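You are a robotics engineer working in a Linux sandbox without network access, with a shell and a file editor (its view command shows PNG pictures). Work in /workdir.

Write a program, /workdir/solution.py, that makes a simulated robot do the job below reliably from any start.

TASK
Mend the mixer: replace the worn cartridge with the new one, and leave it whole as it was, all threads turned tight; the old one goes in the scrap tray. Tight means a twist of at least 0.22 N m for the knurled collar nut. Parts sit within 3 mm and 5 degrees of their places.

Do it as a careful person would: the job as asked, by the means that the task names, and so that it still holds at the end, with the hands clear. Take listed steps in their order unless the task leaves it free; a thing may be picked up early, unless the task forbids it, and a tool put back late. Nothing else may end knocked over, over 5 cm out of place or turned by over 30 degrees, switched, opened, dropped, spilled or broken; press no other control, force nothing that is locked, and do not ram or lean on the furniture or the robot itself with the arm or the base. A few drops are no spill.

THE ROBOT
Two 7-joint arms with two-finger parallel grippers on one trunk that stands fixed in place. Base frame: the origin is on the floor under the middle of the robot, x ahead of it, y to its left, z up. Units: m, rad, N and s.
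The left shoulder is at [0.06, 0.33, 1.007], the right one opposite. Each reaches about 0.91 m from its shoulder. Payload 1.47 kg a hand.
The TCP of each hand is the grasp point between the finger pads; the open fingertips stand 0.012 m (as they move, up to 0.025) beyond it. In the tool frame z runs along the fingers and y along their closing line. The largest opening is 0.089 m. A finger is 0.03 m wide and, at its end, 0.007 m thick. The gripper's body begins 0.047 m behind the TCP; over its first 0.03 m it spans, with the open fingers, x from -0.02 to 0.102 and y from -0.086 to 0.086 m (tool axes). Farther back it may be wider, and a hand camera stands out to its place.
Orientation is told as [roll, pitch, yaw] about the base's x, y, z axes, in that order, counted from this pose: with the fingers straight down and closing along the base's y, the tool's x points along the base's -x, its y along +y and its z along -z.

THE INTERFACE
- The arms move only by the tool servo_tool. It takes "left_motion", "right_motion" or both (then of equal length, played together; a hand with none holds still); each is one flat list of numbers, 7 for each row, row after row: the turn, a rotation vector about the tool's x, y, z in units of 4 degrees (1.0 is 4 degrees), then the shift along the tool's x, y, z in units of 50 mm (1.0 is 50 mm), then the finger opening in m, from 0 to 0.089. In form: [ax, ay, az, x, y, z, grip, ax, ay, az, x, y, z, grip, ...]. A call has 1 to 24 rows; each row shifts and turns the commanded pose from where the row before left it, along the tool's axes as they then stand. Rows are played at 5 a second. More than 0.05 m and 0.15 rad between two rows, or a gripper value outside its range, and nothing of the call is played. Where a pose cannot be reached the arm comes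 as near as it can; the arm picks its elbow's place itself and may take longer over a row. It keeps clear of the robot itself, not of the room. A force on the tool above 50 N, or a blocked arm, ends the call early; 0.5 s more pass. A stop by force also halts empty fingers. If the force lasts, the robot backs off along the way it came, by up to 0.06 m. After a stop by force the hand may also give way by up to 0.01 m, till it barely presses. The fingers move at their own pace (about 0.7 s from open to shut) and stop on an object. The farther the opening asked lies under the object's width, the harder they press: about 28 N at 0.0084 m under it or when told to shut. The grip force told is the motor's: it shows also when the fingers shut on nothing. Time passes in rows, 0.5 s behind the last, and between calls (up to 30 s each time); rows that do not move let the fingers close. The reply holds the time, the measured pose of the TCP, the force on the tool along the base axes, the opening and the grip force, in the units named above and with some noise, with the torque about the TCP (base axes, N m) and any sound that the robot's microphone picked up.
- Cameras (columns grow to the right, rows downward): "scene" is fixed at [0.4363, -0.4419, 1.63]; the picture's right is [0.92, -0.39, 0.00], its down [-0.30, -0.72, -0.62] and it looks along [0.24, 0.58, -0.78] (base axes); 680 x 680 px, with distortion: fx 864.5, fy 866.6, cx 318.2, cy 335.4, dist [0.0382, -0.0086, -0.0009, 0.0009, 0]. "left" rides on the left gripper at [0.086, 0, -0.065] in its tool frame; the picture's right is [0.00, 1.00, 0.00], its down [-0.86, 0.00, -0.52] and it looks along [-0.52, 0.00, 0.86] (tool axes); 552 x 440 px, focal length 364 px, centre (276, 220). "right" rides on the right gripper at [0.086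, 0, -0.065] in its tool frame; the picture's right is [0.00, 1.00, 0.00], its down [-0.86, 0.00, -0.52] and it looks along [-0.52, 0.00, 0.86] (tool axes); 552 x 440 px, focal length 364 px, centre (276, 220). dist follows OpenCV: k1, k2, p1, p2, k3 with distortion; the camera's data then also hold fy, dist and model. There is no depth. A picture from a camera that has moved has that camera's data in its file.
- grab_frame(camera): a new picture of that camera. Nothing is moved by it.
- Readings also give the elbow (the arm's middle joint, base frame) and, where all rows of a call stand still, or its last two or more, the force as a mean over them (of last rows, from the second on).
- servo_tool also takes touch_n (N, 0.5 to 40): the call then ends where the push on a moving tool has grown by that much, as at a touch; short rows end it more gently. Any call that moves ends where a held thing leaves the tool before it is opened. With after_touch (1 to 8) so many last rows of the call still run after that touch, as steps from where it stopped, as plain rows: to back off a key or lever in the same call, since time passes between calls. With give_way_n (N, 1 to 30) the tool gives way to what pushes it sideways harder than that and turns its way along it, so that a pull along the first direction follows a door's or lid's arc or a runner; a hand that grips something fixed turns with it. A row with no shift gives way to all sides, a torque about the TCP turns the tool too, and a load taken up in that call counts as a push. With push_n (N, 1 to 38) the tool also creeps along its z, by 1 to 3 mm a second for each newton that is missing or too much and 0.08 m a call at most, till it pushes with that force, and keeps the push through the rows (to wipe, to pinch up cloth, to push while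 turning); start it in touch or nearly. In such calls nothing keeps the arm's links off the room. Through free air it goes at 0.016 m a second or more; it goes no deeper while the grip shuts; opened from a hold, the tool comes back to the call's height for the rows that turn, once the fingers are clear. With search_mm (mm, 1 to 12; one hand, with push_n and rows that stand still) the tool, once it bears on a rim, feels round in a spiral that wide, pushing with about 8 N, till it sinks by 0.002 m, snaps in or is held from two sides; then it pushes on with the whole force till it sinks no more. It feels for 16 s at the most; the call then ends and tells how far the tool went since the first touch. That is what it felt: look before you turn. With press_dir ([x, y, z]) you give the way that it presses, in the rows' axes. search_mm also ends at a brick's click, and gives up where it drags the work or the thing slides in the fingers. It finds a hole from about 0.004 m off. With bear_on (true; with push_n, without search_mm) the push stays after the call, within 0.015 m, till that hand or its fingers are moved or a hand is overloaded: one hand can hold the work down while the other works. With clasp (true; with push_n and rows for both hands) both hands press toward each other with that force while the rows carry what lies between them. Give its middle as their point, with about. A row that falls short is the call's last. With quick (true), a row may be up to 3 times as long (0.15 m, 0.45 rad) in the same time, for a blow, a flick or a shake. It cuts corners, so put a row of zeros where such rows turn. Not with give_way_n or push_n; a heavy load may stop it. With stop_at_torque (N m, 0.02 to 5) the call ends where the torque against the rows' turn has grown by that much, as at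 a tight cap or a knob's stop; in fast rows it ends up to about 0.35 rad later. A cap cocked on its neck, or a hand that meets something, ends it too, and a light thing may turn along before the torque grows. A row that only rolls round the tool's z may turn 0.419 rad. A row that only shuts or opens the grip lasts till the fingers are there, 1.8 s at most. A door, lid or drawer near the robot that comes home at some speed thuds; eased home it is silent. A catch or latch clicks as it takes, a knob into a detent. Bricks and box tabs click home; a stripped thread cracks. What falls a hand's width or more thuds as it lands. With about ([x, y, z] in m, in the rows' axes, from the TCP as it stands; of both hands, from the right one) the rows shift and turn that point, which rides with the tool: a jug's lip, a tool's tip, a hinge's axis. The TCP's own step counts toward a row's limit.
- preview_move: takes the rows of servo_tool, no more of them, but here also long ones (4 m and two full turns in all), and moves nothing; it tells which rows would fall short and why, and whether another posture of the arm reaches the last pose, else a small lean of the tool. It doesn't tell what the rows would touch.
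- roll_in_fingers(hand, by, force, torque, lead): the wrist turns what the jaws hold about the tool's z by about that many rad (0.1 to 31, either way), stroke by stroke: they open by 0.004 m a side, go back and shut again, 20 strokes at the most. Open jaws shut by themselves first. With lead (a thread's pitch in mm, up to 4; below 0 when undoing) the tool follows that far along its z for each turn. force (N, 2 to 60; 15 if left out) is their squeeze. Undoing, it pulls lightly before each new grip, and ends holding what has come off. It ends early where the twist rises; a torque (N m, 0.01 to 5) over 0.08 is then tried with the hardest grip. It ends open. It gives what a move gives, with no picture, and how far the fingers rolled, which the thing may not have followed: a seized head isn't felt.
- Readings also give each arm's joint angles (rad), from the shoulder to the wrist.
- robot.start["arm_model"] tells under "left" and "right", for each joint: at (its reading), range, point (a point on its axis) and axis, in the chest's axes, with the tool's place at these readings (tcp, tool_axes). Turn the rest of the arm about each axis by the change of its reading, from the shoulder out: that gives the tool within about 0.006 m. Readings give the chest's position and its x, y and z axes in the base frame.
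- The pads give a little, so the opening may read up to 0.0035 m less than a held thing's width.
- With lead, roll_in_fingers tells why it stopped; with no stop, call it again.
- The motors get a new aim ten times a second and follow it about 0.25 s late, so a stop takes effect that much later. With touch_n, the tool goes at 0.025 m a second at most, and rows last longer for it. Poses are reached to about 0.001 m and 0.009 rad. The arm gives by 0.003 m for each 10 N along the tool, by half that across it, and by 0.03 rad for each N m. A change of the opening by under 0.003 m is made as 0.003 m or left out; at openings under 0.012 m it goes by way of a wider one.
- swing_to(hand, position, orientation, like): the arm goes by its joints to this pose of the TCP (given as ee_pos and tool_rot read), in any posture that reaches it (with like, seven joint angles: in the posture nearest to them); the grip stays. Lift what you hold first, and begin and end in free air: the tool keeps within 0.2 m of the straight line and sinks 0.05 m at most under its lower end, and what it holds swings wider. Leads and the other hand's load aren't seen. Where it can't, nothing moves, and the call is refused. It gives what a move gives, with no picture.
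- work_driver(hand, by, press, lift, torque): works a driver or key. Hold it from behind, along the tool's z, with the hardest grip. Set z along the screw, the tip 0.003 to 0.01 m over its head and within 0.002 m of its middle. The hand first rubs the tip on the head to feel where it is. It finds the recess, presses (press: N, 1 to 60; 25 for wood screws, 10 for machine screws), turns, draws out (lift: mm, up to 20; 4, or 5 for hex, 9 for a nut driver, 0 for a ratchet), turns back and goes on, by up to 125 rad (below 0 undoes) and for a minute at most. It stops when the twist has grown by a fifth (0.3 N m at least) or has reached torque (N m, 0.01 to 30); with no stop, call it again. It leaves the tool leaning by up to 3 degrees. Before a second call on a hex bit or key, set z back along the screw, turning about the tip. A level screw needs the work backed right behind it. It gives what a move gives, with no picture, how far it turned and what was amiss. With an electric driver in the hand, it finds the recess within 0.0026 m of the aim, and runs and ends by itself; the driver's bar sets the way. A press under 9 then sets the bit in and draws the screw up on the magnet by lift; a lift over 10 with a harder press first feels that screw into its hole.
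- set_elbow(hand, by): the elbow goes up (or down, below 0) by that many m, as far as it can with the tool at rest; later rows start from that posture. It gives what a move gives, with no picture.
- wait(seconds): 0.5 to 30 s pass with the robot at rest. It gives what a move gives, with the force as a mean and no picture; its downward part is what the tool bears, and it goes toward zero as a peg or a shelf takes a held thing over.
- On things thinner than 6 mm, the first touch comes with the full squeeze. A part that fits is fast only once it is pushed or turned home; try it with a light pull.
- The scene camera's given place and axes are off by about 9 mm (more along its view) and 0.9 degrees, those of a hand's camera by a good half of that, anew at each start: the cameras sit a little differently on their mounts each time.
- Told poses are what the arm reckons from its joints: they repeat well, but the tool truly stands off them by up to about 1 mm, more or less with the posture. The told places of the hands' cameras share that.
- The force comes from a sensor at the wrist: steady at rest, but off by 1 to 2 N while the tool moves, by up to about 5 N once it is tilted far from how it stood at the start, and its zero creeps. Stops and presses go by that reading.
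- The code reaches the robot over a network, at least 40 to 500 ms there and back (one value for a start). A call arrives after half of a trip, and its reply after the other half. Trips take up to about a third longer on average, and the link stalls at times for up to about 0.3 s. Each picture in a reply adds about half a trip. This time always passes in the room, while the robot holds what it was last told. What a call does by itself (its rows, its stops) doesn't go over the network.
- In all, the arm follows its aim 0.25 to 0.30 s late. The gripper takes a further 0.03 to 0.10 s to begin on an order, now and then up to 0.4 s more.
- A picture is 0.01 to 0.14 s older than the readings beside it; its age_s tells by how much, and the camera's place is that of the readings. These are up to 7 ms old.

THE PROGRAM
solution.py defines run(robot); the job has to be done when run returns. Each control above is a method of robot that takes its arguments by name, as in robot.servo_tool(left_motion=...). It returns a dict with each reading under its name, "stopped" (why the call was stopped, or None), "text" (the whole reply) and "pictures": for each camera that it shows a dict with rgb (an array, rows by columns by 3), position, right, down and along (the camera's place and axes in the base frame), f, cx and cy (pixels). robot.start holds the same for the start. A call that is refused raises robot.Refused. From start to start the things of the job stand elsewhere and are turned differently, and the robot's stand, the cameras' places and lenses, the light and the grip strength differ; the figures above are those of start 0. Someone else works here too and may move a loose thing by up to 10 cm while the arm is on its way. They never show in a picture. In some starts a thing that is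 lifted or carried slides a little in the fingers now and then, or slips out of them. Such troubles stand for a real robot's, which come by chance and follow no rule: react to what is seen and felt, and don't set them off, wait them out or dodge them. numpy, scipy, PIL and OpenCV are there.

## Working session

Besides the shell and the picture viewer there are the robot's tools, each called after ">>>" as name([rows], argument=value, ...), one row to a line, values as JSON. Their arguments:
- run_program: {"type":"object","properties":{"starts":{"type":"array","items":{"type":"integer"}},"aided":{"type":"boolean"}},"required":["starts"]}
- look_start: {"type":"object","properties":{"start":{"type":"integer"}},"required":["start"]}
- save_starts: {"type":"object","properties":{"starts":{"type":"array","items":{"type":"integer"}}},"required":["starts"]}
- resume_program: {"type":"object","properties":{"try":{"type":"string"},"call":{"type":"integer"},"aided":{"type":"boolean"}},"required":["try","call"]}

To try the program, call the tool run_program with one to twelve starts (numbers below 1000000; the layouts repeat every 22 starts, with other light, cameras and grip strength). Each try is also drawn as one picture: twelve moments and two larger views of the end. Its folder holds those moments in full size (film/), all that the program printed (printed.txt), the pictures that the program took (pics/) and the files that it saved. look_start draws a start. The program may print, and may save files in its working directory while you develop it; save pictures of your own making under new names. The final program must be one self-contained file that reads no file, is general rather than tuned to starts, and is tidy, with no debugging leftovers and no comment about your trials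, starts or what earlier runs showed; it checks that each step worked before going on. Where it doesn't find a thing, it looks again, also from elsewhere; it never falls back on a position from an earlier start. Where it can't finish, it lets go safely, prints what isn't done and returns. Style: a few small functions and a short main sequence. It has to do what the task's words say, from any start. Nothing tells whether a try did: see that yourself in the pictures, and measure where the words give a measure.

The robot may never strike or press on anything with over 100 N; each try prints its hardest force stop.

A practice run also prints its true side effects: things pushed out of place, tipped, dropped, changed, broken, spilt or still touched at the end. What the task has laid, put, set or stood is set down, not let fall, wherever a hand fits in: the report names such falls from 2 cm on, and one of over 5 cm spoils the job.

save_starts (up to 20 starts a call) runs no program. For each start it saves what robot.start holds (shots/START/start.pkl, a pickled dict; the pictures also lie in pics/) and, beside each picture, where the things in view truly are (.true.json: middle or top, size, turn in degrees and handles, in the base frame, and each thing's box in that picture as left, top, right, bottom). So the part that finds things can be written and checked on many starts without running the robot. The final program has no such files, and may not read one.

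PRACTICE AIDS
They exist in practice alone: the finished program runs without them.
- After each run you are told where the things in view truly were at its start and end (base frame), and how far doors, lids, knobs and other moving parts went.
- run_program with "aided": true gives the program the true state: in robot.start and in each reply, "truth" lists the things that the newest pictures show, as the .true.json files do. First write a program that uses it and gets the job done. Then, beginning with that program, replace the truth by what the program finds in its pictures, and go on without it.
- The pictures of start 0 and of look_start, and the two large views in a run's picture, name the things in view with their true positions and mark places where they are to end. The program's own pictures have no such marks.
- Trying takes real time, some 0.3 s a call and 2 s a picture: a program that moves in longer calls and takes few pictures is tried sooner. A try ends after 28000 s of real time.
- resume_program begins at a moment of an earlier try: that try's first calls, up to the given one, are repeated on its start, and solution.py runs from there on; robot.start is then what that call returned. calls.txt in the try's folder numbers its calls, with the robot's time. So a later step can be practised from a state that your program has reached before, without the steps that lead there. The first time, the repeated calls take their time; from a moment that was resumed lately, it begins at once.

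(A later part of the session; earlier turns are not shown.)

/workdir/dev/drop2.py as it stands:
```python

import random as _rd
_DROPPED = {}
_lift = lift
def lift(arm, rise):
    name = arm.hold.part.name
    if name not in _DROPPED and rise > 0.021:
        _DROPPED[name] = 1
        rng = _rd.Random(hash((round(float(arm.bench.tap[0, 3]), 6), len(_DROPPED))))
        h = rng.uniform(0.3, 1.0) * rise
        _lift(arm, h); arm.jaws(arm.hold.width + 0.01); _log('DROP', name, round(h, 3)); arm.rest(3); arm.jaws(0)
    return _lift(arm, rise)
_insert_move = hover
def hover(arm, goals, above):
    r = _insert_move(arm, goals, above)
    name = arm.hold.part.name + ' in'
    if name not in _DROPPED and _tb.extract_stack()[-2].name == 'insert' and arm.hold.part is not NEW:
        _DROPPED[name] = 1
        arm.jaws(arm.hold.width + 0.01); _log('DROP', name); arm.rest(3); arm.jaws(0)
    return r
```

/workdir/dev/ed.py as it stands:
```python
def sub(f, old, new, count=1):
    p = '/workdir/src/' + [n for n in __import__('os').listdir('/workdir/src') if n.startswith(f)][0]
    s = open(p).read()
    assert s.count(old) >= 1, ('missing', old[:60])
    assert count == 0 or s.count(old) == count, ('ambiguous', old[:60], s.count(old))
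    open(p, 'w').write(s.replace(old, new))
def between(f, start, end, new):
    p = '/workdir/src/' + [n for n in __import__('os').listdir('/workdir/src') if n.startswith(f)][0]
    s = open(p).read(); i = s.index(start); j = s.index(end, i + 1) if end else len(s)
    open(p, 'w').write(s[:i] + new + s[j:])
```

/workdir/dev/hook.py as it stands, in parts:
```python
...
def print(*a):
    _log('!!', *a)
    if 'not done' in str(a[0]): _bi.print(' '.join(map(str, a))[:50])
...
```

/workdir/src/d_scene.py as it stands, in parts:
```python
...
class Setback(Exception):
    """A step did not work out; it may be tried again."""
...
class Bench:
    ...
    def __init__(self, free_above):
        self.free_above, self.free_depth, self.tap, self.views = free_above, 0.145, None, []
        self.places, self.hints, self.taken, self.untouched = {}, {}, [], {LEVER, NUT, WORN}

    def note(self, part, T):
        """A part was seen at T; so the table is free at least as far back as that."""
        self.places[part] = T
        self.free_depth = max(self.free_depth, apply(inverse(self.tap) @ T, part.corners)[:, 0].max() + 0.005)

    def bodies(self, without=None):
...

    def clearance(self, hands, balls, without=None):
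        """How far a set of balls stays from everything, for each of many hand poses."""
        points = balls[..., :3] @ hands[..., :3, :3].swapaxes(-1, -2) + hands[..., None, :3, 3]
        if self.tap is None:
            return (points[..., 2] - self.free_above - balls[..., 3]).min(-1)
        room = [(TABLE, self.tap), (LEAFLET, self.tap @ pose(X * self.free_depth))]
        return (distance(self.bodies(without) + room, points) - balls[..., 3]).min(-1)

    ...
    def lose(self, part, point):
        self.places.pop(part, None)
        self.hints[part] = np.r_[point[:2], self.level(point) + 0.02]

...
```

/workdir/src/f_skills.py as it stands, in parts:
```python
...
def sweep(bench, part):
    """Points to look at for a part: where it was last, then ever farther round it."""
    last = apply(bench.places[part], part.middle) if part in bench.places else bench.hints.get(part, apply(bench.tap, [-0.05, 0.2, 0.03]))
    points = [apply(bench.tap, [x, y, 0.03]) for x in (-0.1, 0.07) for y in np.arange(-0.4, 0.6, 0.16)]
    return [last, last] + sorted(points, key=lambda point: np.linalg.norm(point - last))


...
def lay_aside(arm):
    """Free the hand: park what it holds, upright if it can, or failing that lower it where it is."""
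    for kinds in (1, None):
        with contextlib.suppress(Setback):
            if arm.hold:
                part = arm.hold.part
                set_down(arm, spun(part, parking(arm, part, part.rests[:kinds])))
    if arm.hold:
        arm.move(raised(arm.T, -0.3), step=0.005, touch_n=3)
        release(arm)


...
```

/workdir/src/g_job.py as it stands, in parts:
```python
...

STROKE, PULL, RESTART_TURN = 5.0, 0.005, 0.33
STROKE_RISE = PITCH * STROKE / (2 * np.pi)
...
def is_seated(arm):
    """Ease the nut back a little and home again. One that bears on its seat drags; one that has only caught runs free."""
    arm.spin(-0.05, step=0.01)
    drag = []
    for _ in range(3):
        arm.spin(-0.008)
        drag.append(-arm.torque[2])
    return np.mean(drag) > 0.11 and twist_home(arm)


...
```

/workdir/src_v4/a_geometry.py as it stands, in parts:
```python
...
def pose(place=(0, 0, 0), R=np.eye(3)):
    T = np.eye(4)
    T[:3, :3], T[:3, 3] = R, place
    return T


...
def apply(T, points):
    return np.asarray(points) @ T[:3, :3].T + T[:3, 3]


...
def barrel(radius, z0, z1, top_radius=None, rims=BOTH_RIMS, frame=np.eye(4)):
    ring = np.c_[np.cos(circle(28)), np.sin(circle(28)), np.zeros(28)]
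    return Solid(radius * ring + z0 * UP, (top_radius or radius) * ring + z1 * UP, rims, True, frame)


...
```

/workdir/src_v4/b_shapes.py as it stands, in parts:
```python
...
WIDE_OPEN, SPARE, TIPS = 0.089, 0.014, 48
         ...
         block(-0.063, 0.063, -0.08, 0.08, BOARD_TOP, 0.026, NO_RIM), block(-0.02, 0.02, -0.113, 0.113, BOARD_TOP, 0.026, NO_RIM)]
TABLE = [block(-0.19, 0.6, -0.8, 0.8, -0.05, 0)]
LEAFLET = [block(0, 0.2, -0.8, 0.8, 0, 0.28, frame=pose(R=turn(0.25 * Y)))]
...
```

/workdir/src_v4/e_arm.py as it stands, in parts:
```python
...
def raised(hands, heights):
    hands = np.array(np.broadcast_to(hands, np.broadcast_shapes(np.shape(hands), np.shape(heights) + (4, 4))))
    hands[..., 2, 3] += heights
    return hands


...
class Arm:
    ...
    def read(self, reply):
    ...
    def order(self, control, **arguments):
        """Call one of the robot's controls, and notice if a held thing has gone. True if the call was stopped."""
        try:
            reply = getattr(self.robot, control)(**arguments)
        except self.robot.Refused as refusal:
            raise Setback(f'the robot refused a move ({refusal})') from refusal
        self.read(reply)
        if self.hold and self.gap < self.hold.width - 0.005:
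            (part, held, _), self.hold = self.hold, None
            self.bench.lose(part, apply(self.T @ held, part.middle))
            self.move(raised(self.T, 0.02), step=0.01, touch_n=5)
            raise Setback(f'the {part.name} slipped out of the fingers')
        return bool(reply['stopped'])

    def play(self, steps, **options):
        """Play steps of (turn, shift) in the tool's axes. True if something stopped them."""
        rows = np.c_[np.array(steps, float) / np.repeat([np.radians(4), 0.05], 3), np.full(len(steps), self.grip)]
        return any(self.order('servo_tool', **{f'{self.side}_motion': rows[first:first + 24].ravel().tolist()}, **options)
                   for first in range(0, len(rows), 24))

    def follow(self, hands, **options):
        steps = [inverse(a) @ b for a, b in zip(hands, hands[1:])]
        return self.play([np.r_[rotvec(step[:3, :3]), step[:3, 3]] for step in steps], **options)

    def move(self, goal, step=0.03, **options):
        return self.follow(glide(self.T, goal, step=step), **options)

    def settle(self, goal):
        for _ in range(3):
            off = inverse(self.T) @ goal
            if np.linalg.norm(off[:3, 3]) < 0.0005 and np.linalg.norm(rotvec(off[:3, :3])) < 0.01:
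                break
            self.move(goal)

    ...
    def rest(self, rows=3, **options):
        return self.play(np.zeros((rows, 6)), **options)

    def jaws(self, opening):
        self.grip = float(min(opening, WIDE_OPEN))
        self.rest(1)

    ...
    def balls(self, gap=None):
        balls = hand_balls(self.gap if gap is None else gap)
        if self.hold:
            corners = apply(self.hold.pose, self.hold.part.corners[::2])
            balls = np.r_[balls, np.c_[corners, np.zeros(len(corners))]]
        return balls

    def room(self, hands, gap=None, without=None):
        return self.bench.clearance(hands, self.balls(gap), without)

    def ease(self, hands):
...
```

```bash
cd /workdir; for s in 99 88; do echo "== $s"; dev/lg 045_start$s 150 | grep -v "grip_nut\|next_stop\|twist_home\|touch_top\|heard: [a-z]* $\|scrap true\|held thing left\|release" | sed 's/in hand.*//; s/cpu.*//; s/the commanded.*//' | sed -n '/DROP worn/,$p' | awk '/inspect/{if(i++%3)next} !/inspect/{i=0} {print}' | head -34; done
```

```text
== 99
386 DROP worn cartridge 0.026
390 !! the worn cartridge slipped out of the fingers
580 locate[47] worn c true [0.68, 0.235, 0.889] y-85 t0 err [ 1. -164.5 -0.9] y-17 t2 sup [0.31, 0.06, 0.33, 0.06] 
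587 !! the worn cartridge is no longer where it was
932 !! the worn cartridge is nowhere to be seen
937 !! the worn cartridge is nowhere to be seen
1351 locate[157] worn c true [0.623, -0.023, 0.889] y-93 t0 err [ 6.3 591.5 -128.4] y-156 t103 sup [0.13, 0.11, 0.09, 0.14] 
1371 !! the fingers closed to 48 mm instead of 35 mm
1591 locate[190] worn c true [0.652, -0.054, 0.889] y-93 t0 err [ -17.3 616.8 -122.6] y-25 t10 sup [0.15, 0.12, 0.15, 0.06] 
1603 !! the worn cartridge is no longer where it was
1822 !! the worn cartridge is nowhere to be seen
1829 !! the worn cartridge is nowhere to be seen
1958 ~ stopped in row 13 (right hand): the force on the tool passed its limit at 50 N (the readings are from after the stop); 
1980 ~ stopped in row 7 (right hand): the force on the tool passed its limit at 54 N (the readings are from after the stop); 
2231 ~ left hand out of reach, approached as far as the arm can: row 6 (row 6: the arm is stretched; short by 0.029 m and 0.0 rad) [0.991, 1.1, 0.314,
2245 locate[285] worn c true [0.506, -0.356, 0.889] y-140 t0 err [ 134.5 919.8 -116.4] y-47 t4 sup [0.14, 0.11, 0.1, 0.11] 
2253 !! the worn cartridge is no longer where it was
2451 ~ stopped in row 24 (left hand): the arm was blocked (hand on something outside); 
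2453 ~ left hand out of reach, approached as far as the arm can: row 7 (row 7: the arm is stretched; short by 0.019 m and 0.0 rad) heard: thud, thud, 
2467 !! the worn cartridge is nowhere to be seen
2477 !! the worn cartridge is nowhere to be seen
2499 locate[319] new ca true [0.52, 0.261, 0.776] y119 t15 err [-0.6 -1. 0.7] y-67 t15 sup [0.48, 0.46] 
2518 take[320] l p[0.5172 0.2592 0.8134] lean8 roll-0.59/-0.56 g0.0348 
2518 inspect[321] new ca true [0.52, 0.261, 0.797] y119 t15 err [0.4 0.1 1. ] y-61 t15 
2545 !! the fingers closed to 0 mm instead of 25 mm
2756 !! the new cartridge is nowhere to be seen
2759 !! the new cartridge is nowhere to be seen
2956 !! the new cartridge is nowhere to be seen
2959 !! the new cartridge is nowhere to be seen
3145 !! the new cartridge is nowhere to be seen
3148 !! the new cartridge is nowhere to be seen
3150 !! not done: scrapping the worn cartridge, fitting the new cartridge, tightening the collar nut, refitting the lever
3150 END 
== 88
```

```bash
cd /workdir; for s in 97 106 102; do echo "== $s"; dev/lg 045_start$s 120 | grep "DROP\|!!\|locate" | grep -v "scrap true\|slipped" | sed 's/sup.*//; s/err.*//' | cut -d' ' -f2- | sed 's/locate\[[0-9]*\]//' | uniq -c | tr -s ' ' | head -19; done
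```

```text
== 97
 1 DROP lever 0.023
 1 DROP collar nut 0.019
 1 !! the fingers closed to 0 mm instead of 9 mm
 1 worn c true [0.035, 0.272, 0.019] y-153 t90 
 1 !! the worn cartridge is no longer where it was
 1 worn c true [0.035, 0.272, 0.019] y-153 t90 
 1 !! the worn cartridge is no longer where it was
 1 worn c true [0.035, 0.272, 0.019] y-153 t90 
 1 !! the fingers closed to 0 mm instead of 9 mm
 1 !! the worn cartridge is nowhere to be seen
 1 worn c true [0.035, 0.272, 0.019] y-153 t90 
 1 !! the worn cartridge is no longer where it was
 1 worn c true [0.035, 0.272, 0.019] y-153 t90 
 1 !! the fingers closed to 0 mm instead of 9 mm
 1 worn c true [0.035, 0.272, 0.019] y-153 t90 
 1 !! the worn cartridge is no longer where it was
 3 !! the worn cartridge is nowhere to be seen
 1 new ca true [0.585, 0.43, 0.777] y-129 t0 
 6 !! the collar nut is nowhere to be seen
== 106
 1 DROP lever 0.035
 1 lever true [0.644, 0.069, 0.922] y-89 t0 
 1 DROP collar nut 0.018
 1 collar true [0.6, 0.345, 0.765] y84 t90 
 1 !! the fingers closed to 0 mm instead of 9 mm
 1 worn c true [0.322, -0.142, 0.02] y-56 t90 
 1 !! the worn cartridge cannot be taken as it lies
 1 !! the worn cartridge is nowhere to be seen
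 1 worn c true [0.322, -0.142, 0.02] y-56 t90 
 1 !! the fingers met something on their way to the worn cartridge
 1 worn c true [0.322, -0.142, 0.02] y-56 t90 
 1 !! the worn cartridge cannot be taken as it lies
 3 !! the worn cartridge is nowhere to be seen
 1 new ca true [0.659, 0.219, 0.789] y-127 t0 
 1 collar true [0.6, 0.345, 0.765] y84 t90 
 1 collar true [0.718, 0.532, 0.765] y90 t90 
 1 DROP collar nut in
 1 collar true [0.679, 0.071, 0.891] y-55 t0 
 1 lever true [0.62, 0.431, 0.762] y-31 t0 
== 102
 1 DROP lever 0.018
 1 DROP collar nut 0.034
 1 collar true [0.518, 0.071, 0.752] y-20 t180 
 1 !! the fingers closed to 0 mm instead of 9 mm
 1 worn c true [0.518, 0.135, 0.758] y45 t90 
 1 worn c true [0.751, -0.159, 0.774] y-165 t90 
 1 new ca true [0.642, 0.216, 0.789] y135 t0 
 1 DROP new cartridge 0.021
 6 !! the new cartridge is nowhere to be seen
 1 !! not done: fitting the new cartridge, tightening the collar nut, refitting the lever
```

```bash
cd /workdir; cat > /tmp/e.py <<'E'
exec(open('/workdir/dev/ed.py').read())
between('e',"        if self.hold and self.gap < self.hold.width - 0.005:","    def play(",'''        if self.hold and self.gap < self.hold.width - 0.005:
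            self.give_up_hold()
        return bool(reply['stopped'])

    def give_up_hold(self):
        """After a slip the fingers may have caught an end of the part, or something else: lower that, and let go."""
        (part, held, width), self.hold = self.hold, None
        self.bench.lose(part, apply(self.T @ held, part.middle))
        self.rest()
        if self.gap > 0.003:
            self.lower()
        self.jaws(width + SPARE)
        self.move(raised(self.T, 0.02), step=0.01, touch_n=5)
        raise Setback(f'the {part.name} slipped out of the fingers')

''')
sub('e',"    def settle(self, goal):",'''    def lower(self):
        self.move(raised(self.T, -0.3), step=0.005, touch_n=3)

    def settle(self, goal):''')
sub('f',"        arm.move(raised(arm.T, -0.3), step=0.005, touch_n=3)\n","        arm.lower()\n")
sub('e','''    def room(self, hands, gap=None, without=None):
        return self.bench.clearance(hands, self.balls(gap), without)
''','''    def room(self, hands, gap=None):
        """How far the hand and its load stay from everything. A lost part may have dropped back onto the mixer."""
        return self.bench.clearance(hands, self.balls(gap), more=[(COLUMN, self.bench.tap)] if self.bench.lost else [])
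''')
sub('d',"def clearance(self, hands, balls, without=None):","def clearance(self, hands, balls, without=None, more=()):")
sub('d',"room = [(TABLE, self.tap), (LEAFLET, self.tap @ pose(X * self.free_depth))]","room = [(TABLE, self.tap), (LEAFLET, self.tap @ pose(X * self.free_depth)), *more]")
sub('d',"self.places, self.hints, self.taken","self.places, self.lost, self.taken")
sub('d',"self.hints[part] = np.r_","self.lost[part] = np.r_")
sub('d',"        self.places[part] = T\n        self.free_depth","        self.places[part] = T\n        self.lost.pop(part, None)\n        self.free_depth")
sub('f',"bench.hints.get(","bench.lost.get(")
sub('b',"TABLE = [","COLUMN = [barrel(0.03, 0.13, 0.225), barrel(0.095, 0.185, 0.225)]\nTABLE = [")
E
python3 /tmp/e.py; grep -n "hints\|\.room(" src/* | cut -c1-150; dev/build dev/drop2.py
```

```text
src/e_arm.py:158:        clear = (self.room(options) > 0.018) & ((lifts >= 0) | (posture(self.shoulder, options)[0] > 0.02))
src/e_arm.py:171:        room, reach = min(self.room(np.array([here, goal])).min() - 0.002, 0.012), min(posture(self.shoulder, here)[0], 0) - 0.05
src/e_arm.py:178:            if posture(self.shoulder, np.array(hands))[0].min() > reach and self.room(np.array(hands)).min() > room:
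src/e_arm.py:223:        usable = (self.ease(hands) > 0.02) & (self.room(hands, WIDE_OPEN) > 0.035)
1783 solution.py
```

>>> run_program(starts=[102,97,99,106,88], aided=true)

```text
start 102: the program ran to its end; ended at 1220 s after 708 calls; force stops 0; side effects: none; picture: runs/046_start102/film.png
truly, at the start (base frame, m): new cartridge middle [0.643, 0.214, 0.789], turned 135.0 degrees; knurled collar nut middle [0.68, 0.07, 0.884], turned -90.0 degrees; tap lever middle [0.644, 0.07, 0.921], turned -90.0 degrees; scrap tray inside top [0.755, -0.162, 0.756], turned -90.0 degrees
truly, at the end (base frame, m): knurled collar nut middle [0.68, 0.069, 0.885], turned -124.0 degrees; tap lever middle [0.644, 0.07, 0.921], turned -91.0 degrees; worn cartridge middle [0.759, -0.163, 0.793], turned -89.0 degrees; scrap tray inside top [0.756, -0.162, 0.756], turned -90.0 degrees

start 97: the program ran to its end; ended at 1139 s after 694 calls; force stops 0; side effects: none; picture: runs/046_start97/film.png
truly, at the start (base frame, m): new cartridge middle [0.585, 0.43, 0.777], turned -129.0 degrees; knurled collar nut middle [0.68, 0.17, 0.884], turned -90.0 degrees; tap lever middle [0.644, 0.17, 0.921], turned -90.0 degrees; scrap tray inside top [0.755, -0.062, 0.756], turned -90.0 degrees
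truly, at the end (base frame, m): knurled collar nut middle [0.681, 0.17, 0.885], turned -63.0 degrees; tap lever middle [0.645, 0.169, 0.921], turned -89.0 degrees; worn cartridge middle [0.755, -0.062, 0.793], turned -29.0 degrees
truly, parts that move: laser bracket slides from 0 (shut) to 160 (open) mm: -0 at the start, -0 to -0 on the way, -0 at the end

start 99: the program ran to its end; ended at 1084 s after 678 calls; force stops 0; side effects: none; picture: runs/046_start99/film.png
truly, at the start (base frame, m): new cartridge middle [0.569, 0.224, 0.777], turned 163.0 degrees; knurled collar nut middle [0.68, 0.07, 0.884], turned -90.0 degrees; tap lever middle [0.644, 0.07, 0.921], turned -90.0 degrees; scrap tray inside top [0.755, -0.162, 0.756], turned -90.0 degrees
truly, at the end (base frame, m): knurled collar nut middle [0.68, 0.07, 0.885], turned 73.0 degrees; tap lever middle [0.644, 0.069, 0.921], turned -89.0 degrees; worn cartridge middle [0.752, -0.159, 0.792], turned -106.0 degrees; scrap tray inside top [0.756, -0.162, 0.756], turned -90.0 degrees

start 106: the program ran to its end; ended at 1353 s after 809 calls; force stops 0; side effects: none; picture: runs/046_start106/film.png
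truly, at the start (base frame, m): new cartridge middle [0.659, 0.219, 0.789], turned -127.0 degrees; knurled collar nut middle [0.68, 0.07, 0.884], turned -90.0 degrees; tap lever middle [0.644, 0.07, 0.921], turned -90.0 degrees; scrap tray inside top [0.755, -0.162, 0.756], turned -90.0 degrees
truly, at the end (base frame, m): knurled collar nut middle [0.68, 0.07, 0.885], turned -70.0 degrees; tap lever middle [0.644, 0.071, 0.921], turned -91.0 degrees; worn cartridge middle [0.76, -0.16, 0.793], turned -90.0 degrees

start 88: the program ran to its end; ended at 977 s after 578 calls; force stops 0; side effects: none; picture: runs/046_start88/film.png
truly, at the start (base frame, m): new cartridge middle [0.575, 0.206, 0.777], turned -23.0 degrees; knurled collar nut middle [0.68, 0.12, 0.884], turned -90.0 degrees; tap lever middle [0.644, 0.12, 0.921], turned -90.0 degrees; scrap tray inside top [0.755, -0.112, 0.756], turned -90.0 degrees
truly, at the end (base frame, m): knurled collar nut middle [0.68, 0.12, 0.885], turned 105.0 degrees; tap lever middle [0.644, 0.119, 0.921], turned -89.0 degrees; worn cartridge middle [0.754, -0.113, 0.793], turned -160.0 degrees
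```

```bash
cd /workdir; dev/nuts 046 | sed 's/ out of the fingers//g; s/<the /</g' | cut -c1-620; grep -h "is_seated\|twist_home" runs/046_start99/log.txt
```

```text
046_start102: <lever slipped> <collar nut slipped> -170 -171 -167 118 <worn cartridge slipped> KEY <collar nut slipped> 23 23 96 169 -118 -44 28 17 T(0.44)13 F(-0.04)16 16 -58 -131 156 83 9 -123 -49 25 97 171 -110 T(0.49)-124 T(0.50)-124 T(0.50)-124 <lever slipped> 
046_start106: <lever slipped> <lever slipped> <collar nut slipped> -171 -171 -169 <worn cartridge slipped> KEY <collar nut slipped> 94 94 167 -119 -46 27 101 100 T(0.44)73 F(-0.04)76 76 -3 -76 -150 136 63 -68 5 78 152 -134 -61 -62 T(0.42)-70 T(0.44)-70 T(0.44)-70 <lever slipped> <lever is nowhere to be seen> 
046_start88: <collar nut slipped> -173 -173 -170 <worn cartridge slipped> KEY <collar nut slipped> 108 108 -179 -106 -33 41 119 T(0.48)105 T(0.47)105 T(0.47)105 <lever slipped> 
046_start97: <collar nut slipped> -174 -174 -173 KEY <collar nut slipped> 97 97 171 -116 -42 32 106 105 T(0.39)73 F(-0.04)76 76 3 -70 -143 142 69 -62 12 85 159 -127 -52 T(0.55)-63 T(0.49)-63 T(0.49)-63 <lever slipped> 
046_start99: <lever slipped> <collar nut slipped> -171 -171 -168 <worn cartridge slipped> KEY <collar nut slipped> 90 90 164 -123 -49 24 100 T(0.54)73 T(0.57)73 T(0.57)73 <lever slipped> <lever slipped> 
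719 twist_home[41] True 0.54 73.0 
725 twist_home[41] True 0.57 73.0 
725 is_seated[41] True 0.57 73.0 
```

```bash
cd /workdir; awk '$0 ~ /71[5-9]\.|72[0-6]\./' runs/046_start99/calls.txt | cut -c1-110 | head -24; cat > solution.py <<'E'
import numpy as np
def run(robot):
    out = []
    def spin(a, n=1):
        r = robot.servo_tool(left_motion=[0, 0, a / n / np.radians(4), 0, 0, 0, 0] * n)
        out.append(f"{r['left_joint angles'][6]:.3f}:{r['left_ft_torque'][2]:.2f}")
        return r
    s = robot.start
    print(s['left_ft_torque'], s['left_ft_force'], s['left_finger_gap'])
    for _ in range(26): r = spin(-0.008)
    for _ in range(6): r = spin(-0.04)
    print(' '.join(out)); print(r['left_ft_force'], r['left_ft_torque'])
E
```

```text
446 715.3 s servo_tool
447 716.1 s servo_tool
448 717.0 s servo_tool
449 717.8 s servo_tool
450 718.6 s servo_tool
451 719.4 s servo_tool
452 721.0 s servo_tool
453 721.8 s servo_tool
454 722.6 s servo_tool
455 723.5 s servo_tool
456 724.3 s servo_tool
457 725.1 s servo_tool
458 726.1 s servo_tool
```

>>> resume_program(try="046_start99", call=451, aided=true)

```text
start 99: the program ran to its end; ended at 746 s after 32 calls; force stops 0; side effects: tap collar is still touched; picture: runs/047_start99/film.png
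truly, at the start (base frame, m): new cartridge middle [0.569, 0.224, 0.777], turned 163.0 degrees; knurled collar nut middle [0.68, 0.07, 0.884], turned -90.0 degrees; tap lever middle [0.644, 0.07, 0.921], turned -90.0 degrees; scrap tray inside top [0.755, -0.162, 0.756], turned -90.0 degrees
truly, at the end (base frame, m): new cartridge middle [0.68, 0.07, 0.889], turned 92.0 degrees; knurled collar nut middle [0.68, 0.07, 0.885], turned 93.0 degrees; tap lever middle [0.564, 0.067, 0.763], turned -89.0 degrees; worn cartridge middle [0.752, -0.159, 0.792], turned -106.0 degrees; scrap tray inside top [0.756, -0.162, 0.756], turned -90.0 degrees; mixer tap middle [0.68, 0.026, 0.819], turned -89.0 degrees; tap kit board middle [0.715, 0.07, 0.751], turned -90.0 degrees; scrap tray middle [0.756, -0.162, 0.766], turned -90.0 degrees; tap leaflet middle [0.995, 0.062, 0.873], turned -90.0 degrees
[-0.03, -0.04, 0.54] [-0.3, -0.1, 0.3] 0.0508
-1.271:0.27 -1.271:0.29 -1.271:0.04 -1.267:-0.16 -1.255:-0.16 -1.255:-0.17 -1.243:-0.17 -1.239:-0.18 -1.229:-0.18 -1.223:-0.18 -1.210:-0.17 -1.206:-0.17 -1.199:-0.26 -1.197:-0.26 -1.178:0.01 -1.171:-0.01 -1.162:-0.02 -1.154:-0.01 -1.147:0.02 -1.140:0.02 -1.131:0.00 -1.122:-0.02 -1.115:-0.02 -1.114:-0.02 -1.105:-0.02 -1.096:0.04 -1.056:0.00 -1.021:0.02 -0.986:-0.02 -0.948:-0.02 -0.909:0.00 -0.871:-0.01
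[-0.1, 0.3, 0.1] [-0.11, -0.05, -0.01]
```

```bash
cd /workdir; cat > /tmp/e.py <<'E'
exec(open('/workdir/dev/ed.py').read())
sub('g',"arm.spin(-0.05, step=0.01)","arm.spin(-0.17, step=0.02)")
sub('g',"np.mean(drag) > 0.11","np.mean(drag) > 0.08")
sub('g',"5.0, 0.005, 0.33","5.0, 0.005, 0.36")
E
python3 /tmp/e.py; dev/lg 046_start106 140 | grep -B3 -A3 "nowhere" | cut -c1-140; dev/build
```

```text
1242 inspect[55] lever true [0.565, -0.003, 0.806] y178 t0 err [-0.3 1.2 -1.5] y-181 t0 in hand [-33.8 0.7 -6.3] sup 0.45 
1247 inspect[56] lever true [0.565, -0.002, 0.762] y178 t0 err [ 0.7 1.6 -1.6] y-181 t1 in hand [-33.8 0.1 -6.3] sup 0.34 
1250 release[56] r p[ 0.565 -0.0083 0.8278] lean23 roll2.22/2.41 g0.0624 
1258 !! the lever is nowhere to be seen
1270 locate[58] lever true [0.565, -0.002, 0.762] y178 t0 err [-0.9 1. -0.5] y-181 t0 sup [0.38, 0.46] 
1290 take[59] l p[ 0.5635 -0.0363 0.788 ] lean11 roll1.13/1.18 g0.0480 
1291 inspect[60] lever true [0.565, -0.001, 0.782] y178 t0 err [-0.6 0.3 -1.2] y-182 t0 in hand [-36.3 -0.3 0.1] sup 0.42 
1763 solution.py
```

>>> run_program(starts=[109,110,111,112,113,114,115,116,117,118,119,120], aided=true)

```text
start 109: the program ran to its end; ended at 1216 s after 605 calls; force stops 0; side effects: none; picture: runs/048_start109/film.png
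truly, at the start (base frame, m): new cartridge middle [0.627, 0.232, 0.789], turned 93.0 degrees; knurled collar nut middle [0.68, 0.07, 0.884], turned -90.0 degrees; tap lever middle [0.644, 0.07, 0.921], turned -90.0 degrees; scrap tray inside top [0.755, -0.162, 0.756], turned -90.0 degrees
truly, at the end (base frame, m): knurled collar nut middle [0.681, 0.07, 0.885], turned 1.0 degrees; tap lever middle [0.645, 0.071, 0.921], turned -92.0 degrees; worn cartridge middle [0.758, -0.163, 0.793], turned -90.0 degrees; scrap tray inside top [0.755, -0.162, 0.756], turned -90.0 degrees

start 110: the program ran to its end; ended at 808 s after 533 calls; force stops 0; side effects: none; picture: runs/048_start110/film.png
truly, at the start (base frame, m): new cartridge middle [0.575, 0.206, 0.777], turned -23.0 degrees; knurled collar nut middle [0.68, 0.12, 0.884], turned -90.0 degrees; tap lever middle [0.644, 0.12, 0.921], turned -90.0 degrees; scrap tray inside top [0.755, -0.112, 0.756], turned -90.0 degrees
truly, at the end (base frame, m): knurled collar nut middle [0.68, 0.12, 0.885], turned 174.0 degrees; tap lever middle [0.644, 0.12, 0.921], turned -90.0 degrees; worn cartridge middle [0.756, -0.11, 0.793], turned -120.0 degrees; scrap tray inside top [0.755, -0.112, 0.756], turned -90.0 degrees

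start 111: the program ran to its end; ended at 742 s after 467 calls; force stops 0; side effects: none; picture: runs/048_start111/film.png
truly, at the start (base frame, m): new cartridge middle [0.556, 0.276, 0.758], turned -93.0 degrees; knurled collar nut middle [0.68, 0.07, 0.884], turned -90.0 degrees; tap lever middle [0.644, 0.07, 0.921], turned -90.0 degrees; scrap tray inside top [0.755, -0.162, 0.756], turned -90.0 degrees
truly, at the end (base frame, m): knurled collar nut middle [0.68, 0.07, 0.885], turned 176.0 degrees; tap lever middle [0.644, 0.071, 0.921], turned -90.0 degrees; worn cartridge middle [0.761, -0.163, 0.793], turned -105.0 degrees; scrap tray inside top [0.755, -0.162, 0.756], turned -90.0 degrees

start 112: the program ran to its end; ended at 837 s after 461 calls; force stops 0; side effects: none; picture: runs/048_start112/film.png
truly, at the start (base frame, m): new cartridge middle [0.681, 0.233, 0.789], turned 108.0 degrees; knurled collar nut middle [0.68, 0.07, 0.884], turned -90.0 degrees; tap lever middle [0.644, 0.07, 0.921], turned -90.0 degrees; scrap tray inside top [0.755, -0.162, 0.756], turned -90.0 degrees
truly, at the end (base frame, m): knurled collar nut middle [0.681, 0.07, 0.885], turned 175.0 degrees; tap lever middle [0.645, 0.071, 0.921], turned -91.0 degrees; worn cartridge middle [0.759, -0.161, 0.793], turned -90.0 degrees; scrap tray inside top [0.755, -0.162, 0.756], turned -90.0 degrees

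start 113: the program ran to its end; ended at 869 s after 469 calls; force stops 0; side effects: none; picture: runs/048_start113/film.png
truly, at the start (base frame, m): new cartridge middle [0.572, 0.121, 0.777], turned 122.0 degrees; knurled collar nut middle [0.68, 0.07, 0.884], turned -90.0 degrees; tap lever middle [0.644, 0.07, 0.921], turned -90.0 degrees; scrap tray inside top [0.755, -0.162, 0.756], turned -90.0 degrees
truly, at the end (base frame, m): knurled collar nut middle [0.68, 0.07, 0.885], turned 173.0 degrees; tap lever middle [0.644, 0.069, 0.921], turned -88.0 degrees; worn cartridge middle [0.761, -0.163, 0.793], turned -105.0 degrees; scrap tray inside top [0.755, -0.162, 0.756], turned -90.0 degrees

start 114: the program ran to its end; ended at 853 s after 488 calls; force stops 0; side effects: none; picture: runs/048_start114/film.png
truly, at the start (base frame, m): new cartridge middle [0.561, 0.371, 0.757], turned 94.0 degrees; knurled collar nut middle [0.68, 0.12, 0.884], turned -90.0 degrees; tap lever middle [0.644, 0.12, 0.921], turned -90.0 degrees; scrap tray inside top [0.755, -0.112, 0.756], turned -90.0 degrees
truly, at the end (base frame, m): knurled collar nut middle [0.68, 0.12, 0.885], turned 173.0 degrees; tap lever middle [0.645, 0.122, 0.921], turned -92.0 degrees; worn cartridge middle [0.756, -0.113, 0.793], turned -120.0 degrees; scrap tray inside top [0.755, -0.112, 0.756], turned -90.0 degrees

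start 115: the program ran to its end; ended at 862 s after 469 calls; force stops 0; side effects: none; picture: runs/048_start115/film.png
truly, at the start (base frame, m): new cartridge middle [0.57, 0.207, 0.777], turned 88.0 degrees; knurled collar nut middle [0.68, 0.07, 0.884], turned -90.0 degrees; tap lever middle [0.644, 0.07, 0.921], turned -90.0 degrees; scrap tray inside top [0.755, -0.162, 0.756], turned -90.0 degrees
truly, at the end (base frame, m): knurled collar nut middle [0.68, 0.07, 0.885], turned 173.0 degrees; tap lever middle [0.644, 0.071, 0.921], turned -90.0 degrees; worn cartridge middle [0.759, -0.16, 0.793], turned -90.0 degrees; scrap tray inside top [0.755, -0.162, 0.756], turned -90.0 degrees

start 116: the program ran to its end; ended at 895 s after 467 calls; force stops 0; side effects: none; picture: runs/048_start116/film.png
truly, at the start (base frame, m): new cartridge middle [0.574, 0.312, 0.757], turned 79.0 degrees; knurled collar nut middle [0.68, 0.07, 0.884], turned -90.0 degrees; tap lever middle [0.644, 0.07, 0.921], turned -90.0 degrees; scrap tray inside top [0.755, -0.162, 0.756], turned -90.0 degrees
truly, at the end (base frame, m): knurled collar nut middle [0.681, 0.07, 0.885], turned -179.0 degrees; tap lever middle [0.645, 0.07, 0.921], turned -89.0 degrees

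start 117: the program ran to its end; ended at 1184 s after 633 calls; force stops 0; side effects: none; picture: runs/048_start117/film.png
truly, at the start (base frame, m): new cartridge middle [0.579, 0.266, 0.777], turned 152.0 degrees; knurled collar nut middle [0.68, 0.12, 0.884], turned -90.0 degrees; tap lever middle [0.644, 0.12, 0.921], turned -90.0 degrees; scrap tray inside top [0.755, -0.112, 0.756], turned -90.0 degrees
truly, at the end (base frame, m): knurled collar nut middle [0.681, 0.12, 0.885], turned 1.0 degrees; tap lever middle [0.645, 0.119, 0.921], turned -89.0 degrees; worn cartridge middle [0.756, -0.111, 0.793], turned -120.0 degrees; scrap tray inside top [0.755, -0.112, 0.756], turned -90.0 degrees

start 118: the program ran to its end; ended at 851 s after 485 calls; force stops 0; side effects: none; picture: runs/048_start118/film.png
truly, at the start (base frame, m): new cartridge middle [0.576, 0.379, 0.757], turned -79.0 degrees; knurled collar nut middle [0.68, 0.17, 0.884], turned -90.0 degrees; tap lever middle [0.644, 0.17, 0.921], turned -90.0 degrees; scrap tray inside top [0.755, -0.062, 0.756], turned -90.0 degrees; mixer tap middle [0.68, 0.126, 0.819], turned -90.0 degrees
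truly, at the end (base frame, m): knurled collar nut middle [0.68, 0.17, 0.885], turned 172.0 degrees; tap lever middle [0.645, 0.171, 0.921], turned -92.0 degrees; worn cartridge middle [0.755, -0.062, 0.793], turned -30.0 degrees; scrap tray inside top [0.755, -0.062, 0.756], turned -90.0 degrees

start 119: the program ran to its end; ended at 1055 s after 634 calls; force stops 0; side effects: none; picture: runs/048_start119/film.png
truly, at the start (base frame, m): new cartridge middle [0.585, 0.43, 0.777], turned -129.0 degrees; knurled collar nut middle [0.68, 0.17, 0.884], turned -90.0 degrees; tap lever middle [0.644, 0.17, 0.921], turned -90.0 degrees; scrap tray inside top [0.755, -0.062, 0.756], turned -90.0 degrees
truly, at the end (base frame, m): knurled collar nut middle [0.68, 0.17, 0.885], turned -62.0 degrees; tap lever middle [0.645, 0.171, 0.921], turned -91.0 degrees; worn cartridge middle [0.755, -0.063, 0.793], turned -30.0 degrees; scrap tray inside top [0.755, -0.062, 0.756], turned -90.0 degrees
truly, parts that move: laser bracket slides from 0 (shut) to 160 (open) mm: -0 at the start, -0 to -0 on the way, -0 at the end

start 120: the program ran to its end; ended at 835 s after 472 calls; force stops 0; side effects: none; picture: runs/048_start120/film.png
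truly, at the start (base frame, m): new cartridge middle [0.672, 0.337, 0.789], turned -8.0 degrees; knurled collar nut middle [0.68, 0.17, 0.884], turned -90.0 degrees; tap lever middle [0.644, 0.17, 0.921], turned -90.0 degrees; scrap tray inside top [0.755, -0.062, 0.756], turned -90.0 degrees
truly, at the end (base frame, m): knurled collar nut middle [0.68, 0.17, 0.885], turned 171.0 degrees; tap lever middle [0.644, 0.169, 0.921], turned -89.0 degrees; worn cartridge middle [0.755, -0.062, 0.793], turned -30.0 degrees; scrap tray inside top [0.755, -0.062, 0.756], turned -90.0 degrees
```

```bash
cd /workdir; ls; wc -l src/*; cat dev/build; dev/nuts 048 2>&1 | tail -14; grep -h '!!' runs/048*/log.txt | cut -c1-160 | head -30
```

```text
dev
pics
runs
shots
solution.py
src
src_v1
src_v2
src_v3
src_v4
start0
  143 src/a_geometry.py
  185 src/b_shapes.py
  227 src/c_vision.py
  157 src/d_scene.py
  231 src/e_arm.py
  385 src/f_skills.py
  362 src/g_job.py
 1690 total
#!/bin/bash
cd /workdir; cat src/[a-g]_*.py > solution.py; [ "$1" != final ] && cat dev/hook.py $1 >> solution.py; python3 -c "import ast;ast.parse(open('solution.py').read())"; wc -l solution.py
048_start109: <the lever slipped out of the fingers> KEY 73 73 146 -140 -67 6 79 76 T(0.48)71 F(0.03)82 81 8 -65 -139 148 2 75 148 -138 -64 10 T(0.52)1 T(0.61)1 T(0.61)1 <the lever is no longer where it was> 
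048_start110: <the lever slipped out of the fingers> <the collar nut slipped out of the fingers> KEY 175 175 -111 -38 36 109 -173 T(0.60)174 T(0.45)174 T(0.45)174 
048_start111: KEY 178 178 -109 -36 38 112 -174 T(0.50)176 T(0.49)176 T(0.49)176 
048_start112: KEY 178 178 -108 -35 38 112 -174 T(0.51)175 T(0.58)175 T(0.58)175 
048_start113: KEY 174 174 -113 -39 34 107 -174 T(0.57)173 T(0.48)173 T(0.48)173 
048_start114: KEY 175 175 -112 -38 35 108 -175 T(0.52)173 T(0.50)173 T(0.50)173 
048_start115: KEY 174 174 -112 -39 34 108 -176 T(0.41)173 T(0.43)173 T(0.43)173 
048_start116: KEY -177 -177 -104 -31 43 117 -169 T(0.49)-179 T(0.49)-179 T(0.49)-179 
048_start117: <the collar nut slipped out of the fingers> KEY <the fingers closed to 0 mm instead of 51 mm> 156 156 -130 -57 17 91 165 159 T(0.59)132 F(-0.04)142 142 69 -5 -78 -151 135 3 76 149 -137 -63 11 T(0.61)1 T(0.44)1 T(0.44)1 
048_start118: KEY 173 173 -113 -40 34 107 -174 T(0.46)172 T(0.54)172 T(0.54)172 
048_start119: -176 KEY 96 96 169 -118 -44 30 103 102 T(0.47)72 F(0.01)82 82 5 -68 -142 145 72 -61 12 86 160 -126 -53 T(0.61)-62 T(0.50)-62 T(0.50)-62 
048_start120: <the collar nut slipped out of the fingers> KEY 172 172 -114 -41 32 106 180 -178 T(0.47)171 T(0.40)171 T(0.40)171 
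116 !! the lever slipped out of the fingers
1106 !! the lever is no longer where it was
96 !! the lever slipped out of the fingers
228 !! the collar nut slipped out of the fingers
279 !! the collar nut slipped out of the fingers
552 !! the fingers closed to 0 mm instead of 51 mm
264 !! the collar nut slipped out of the fingers
```

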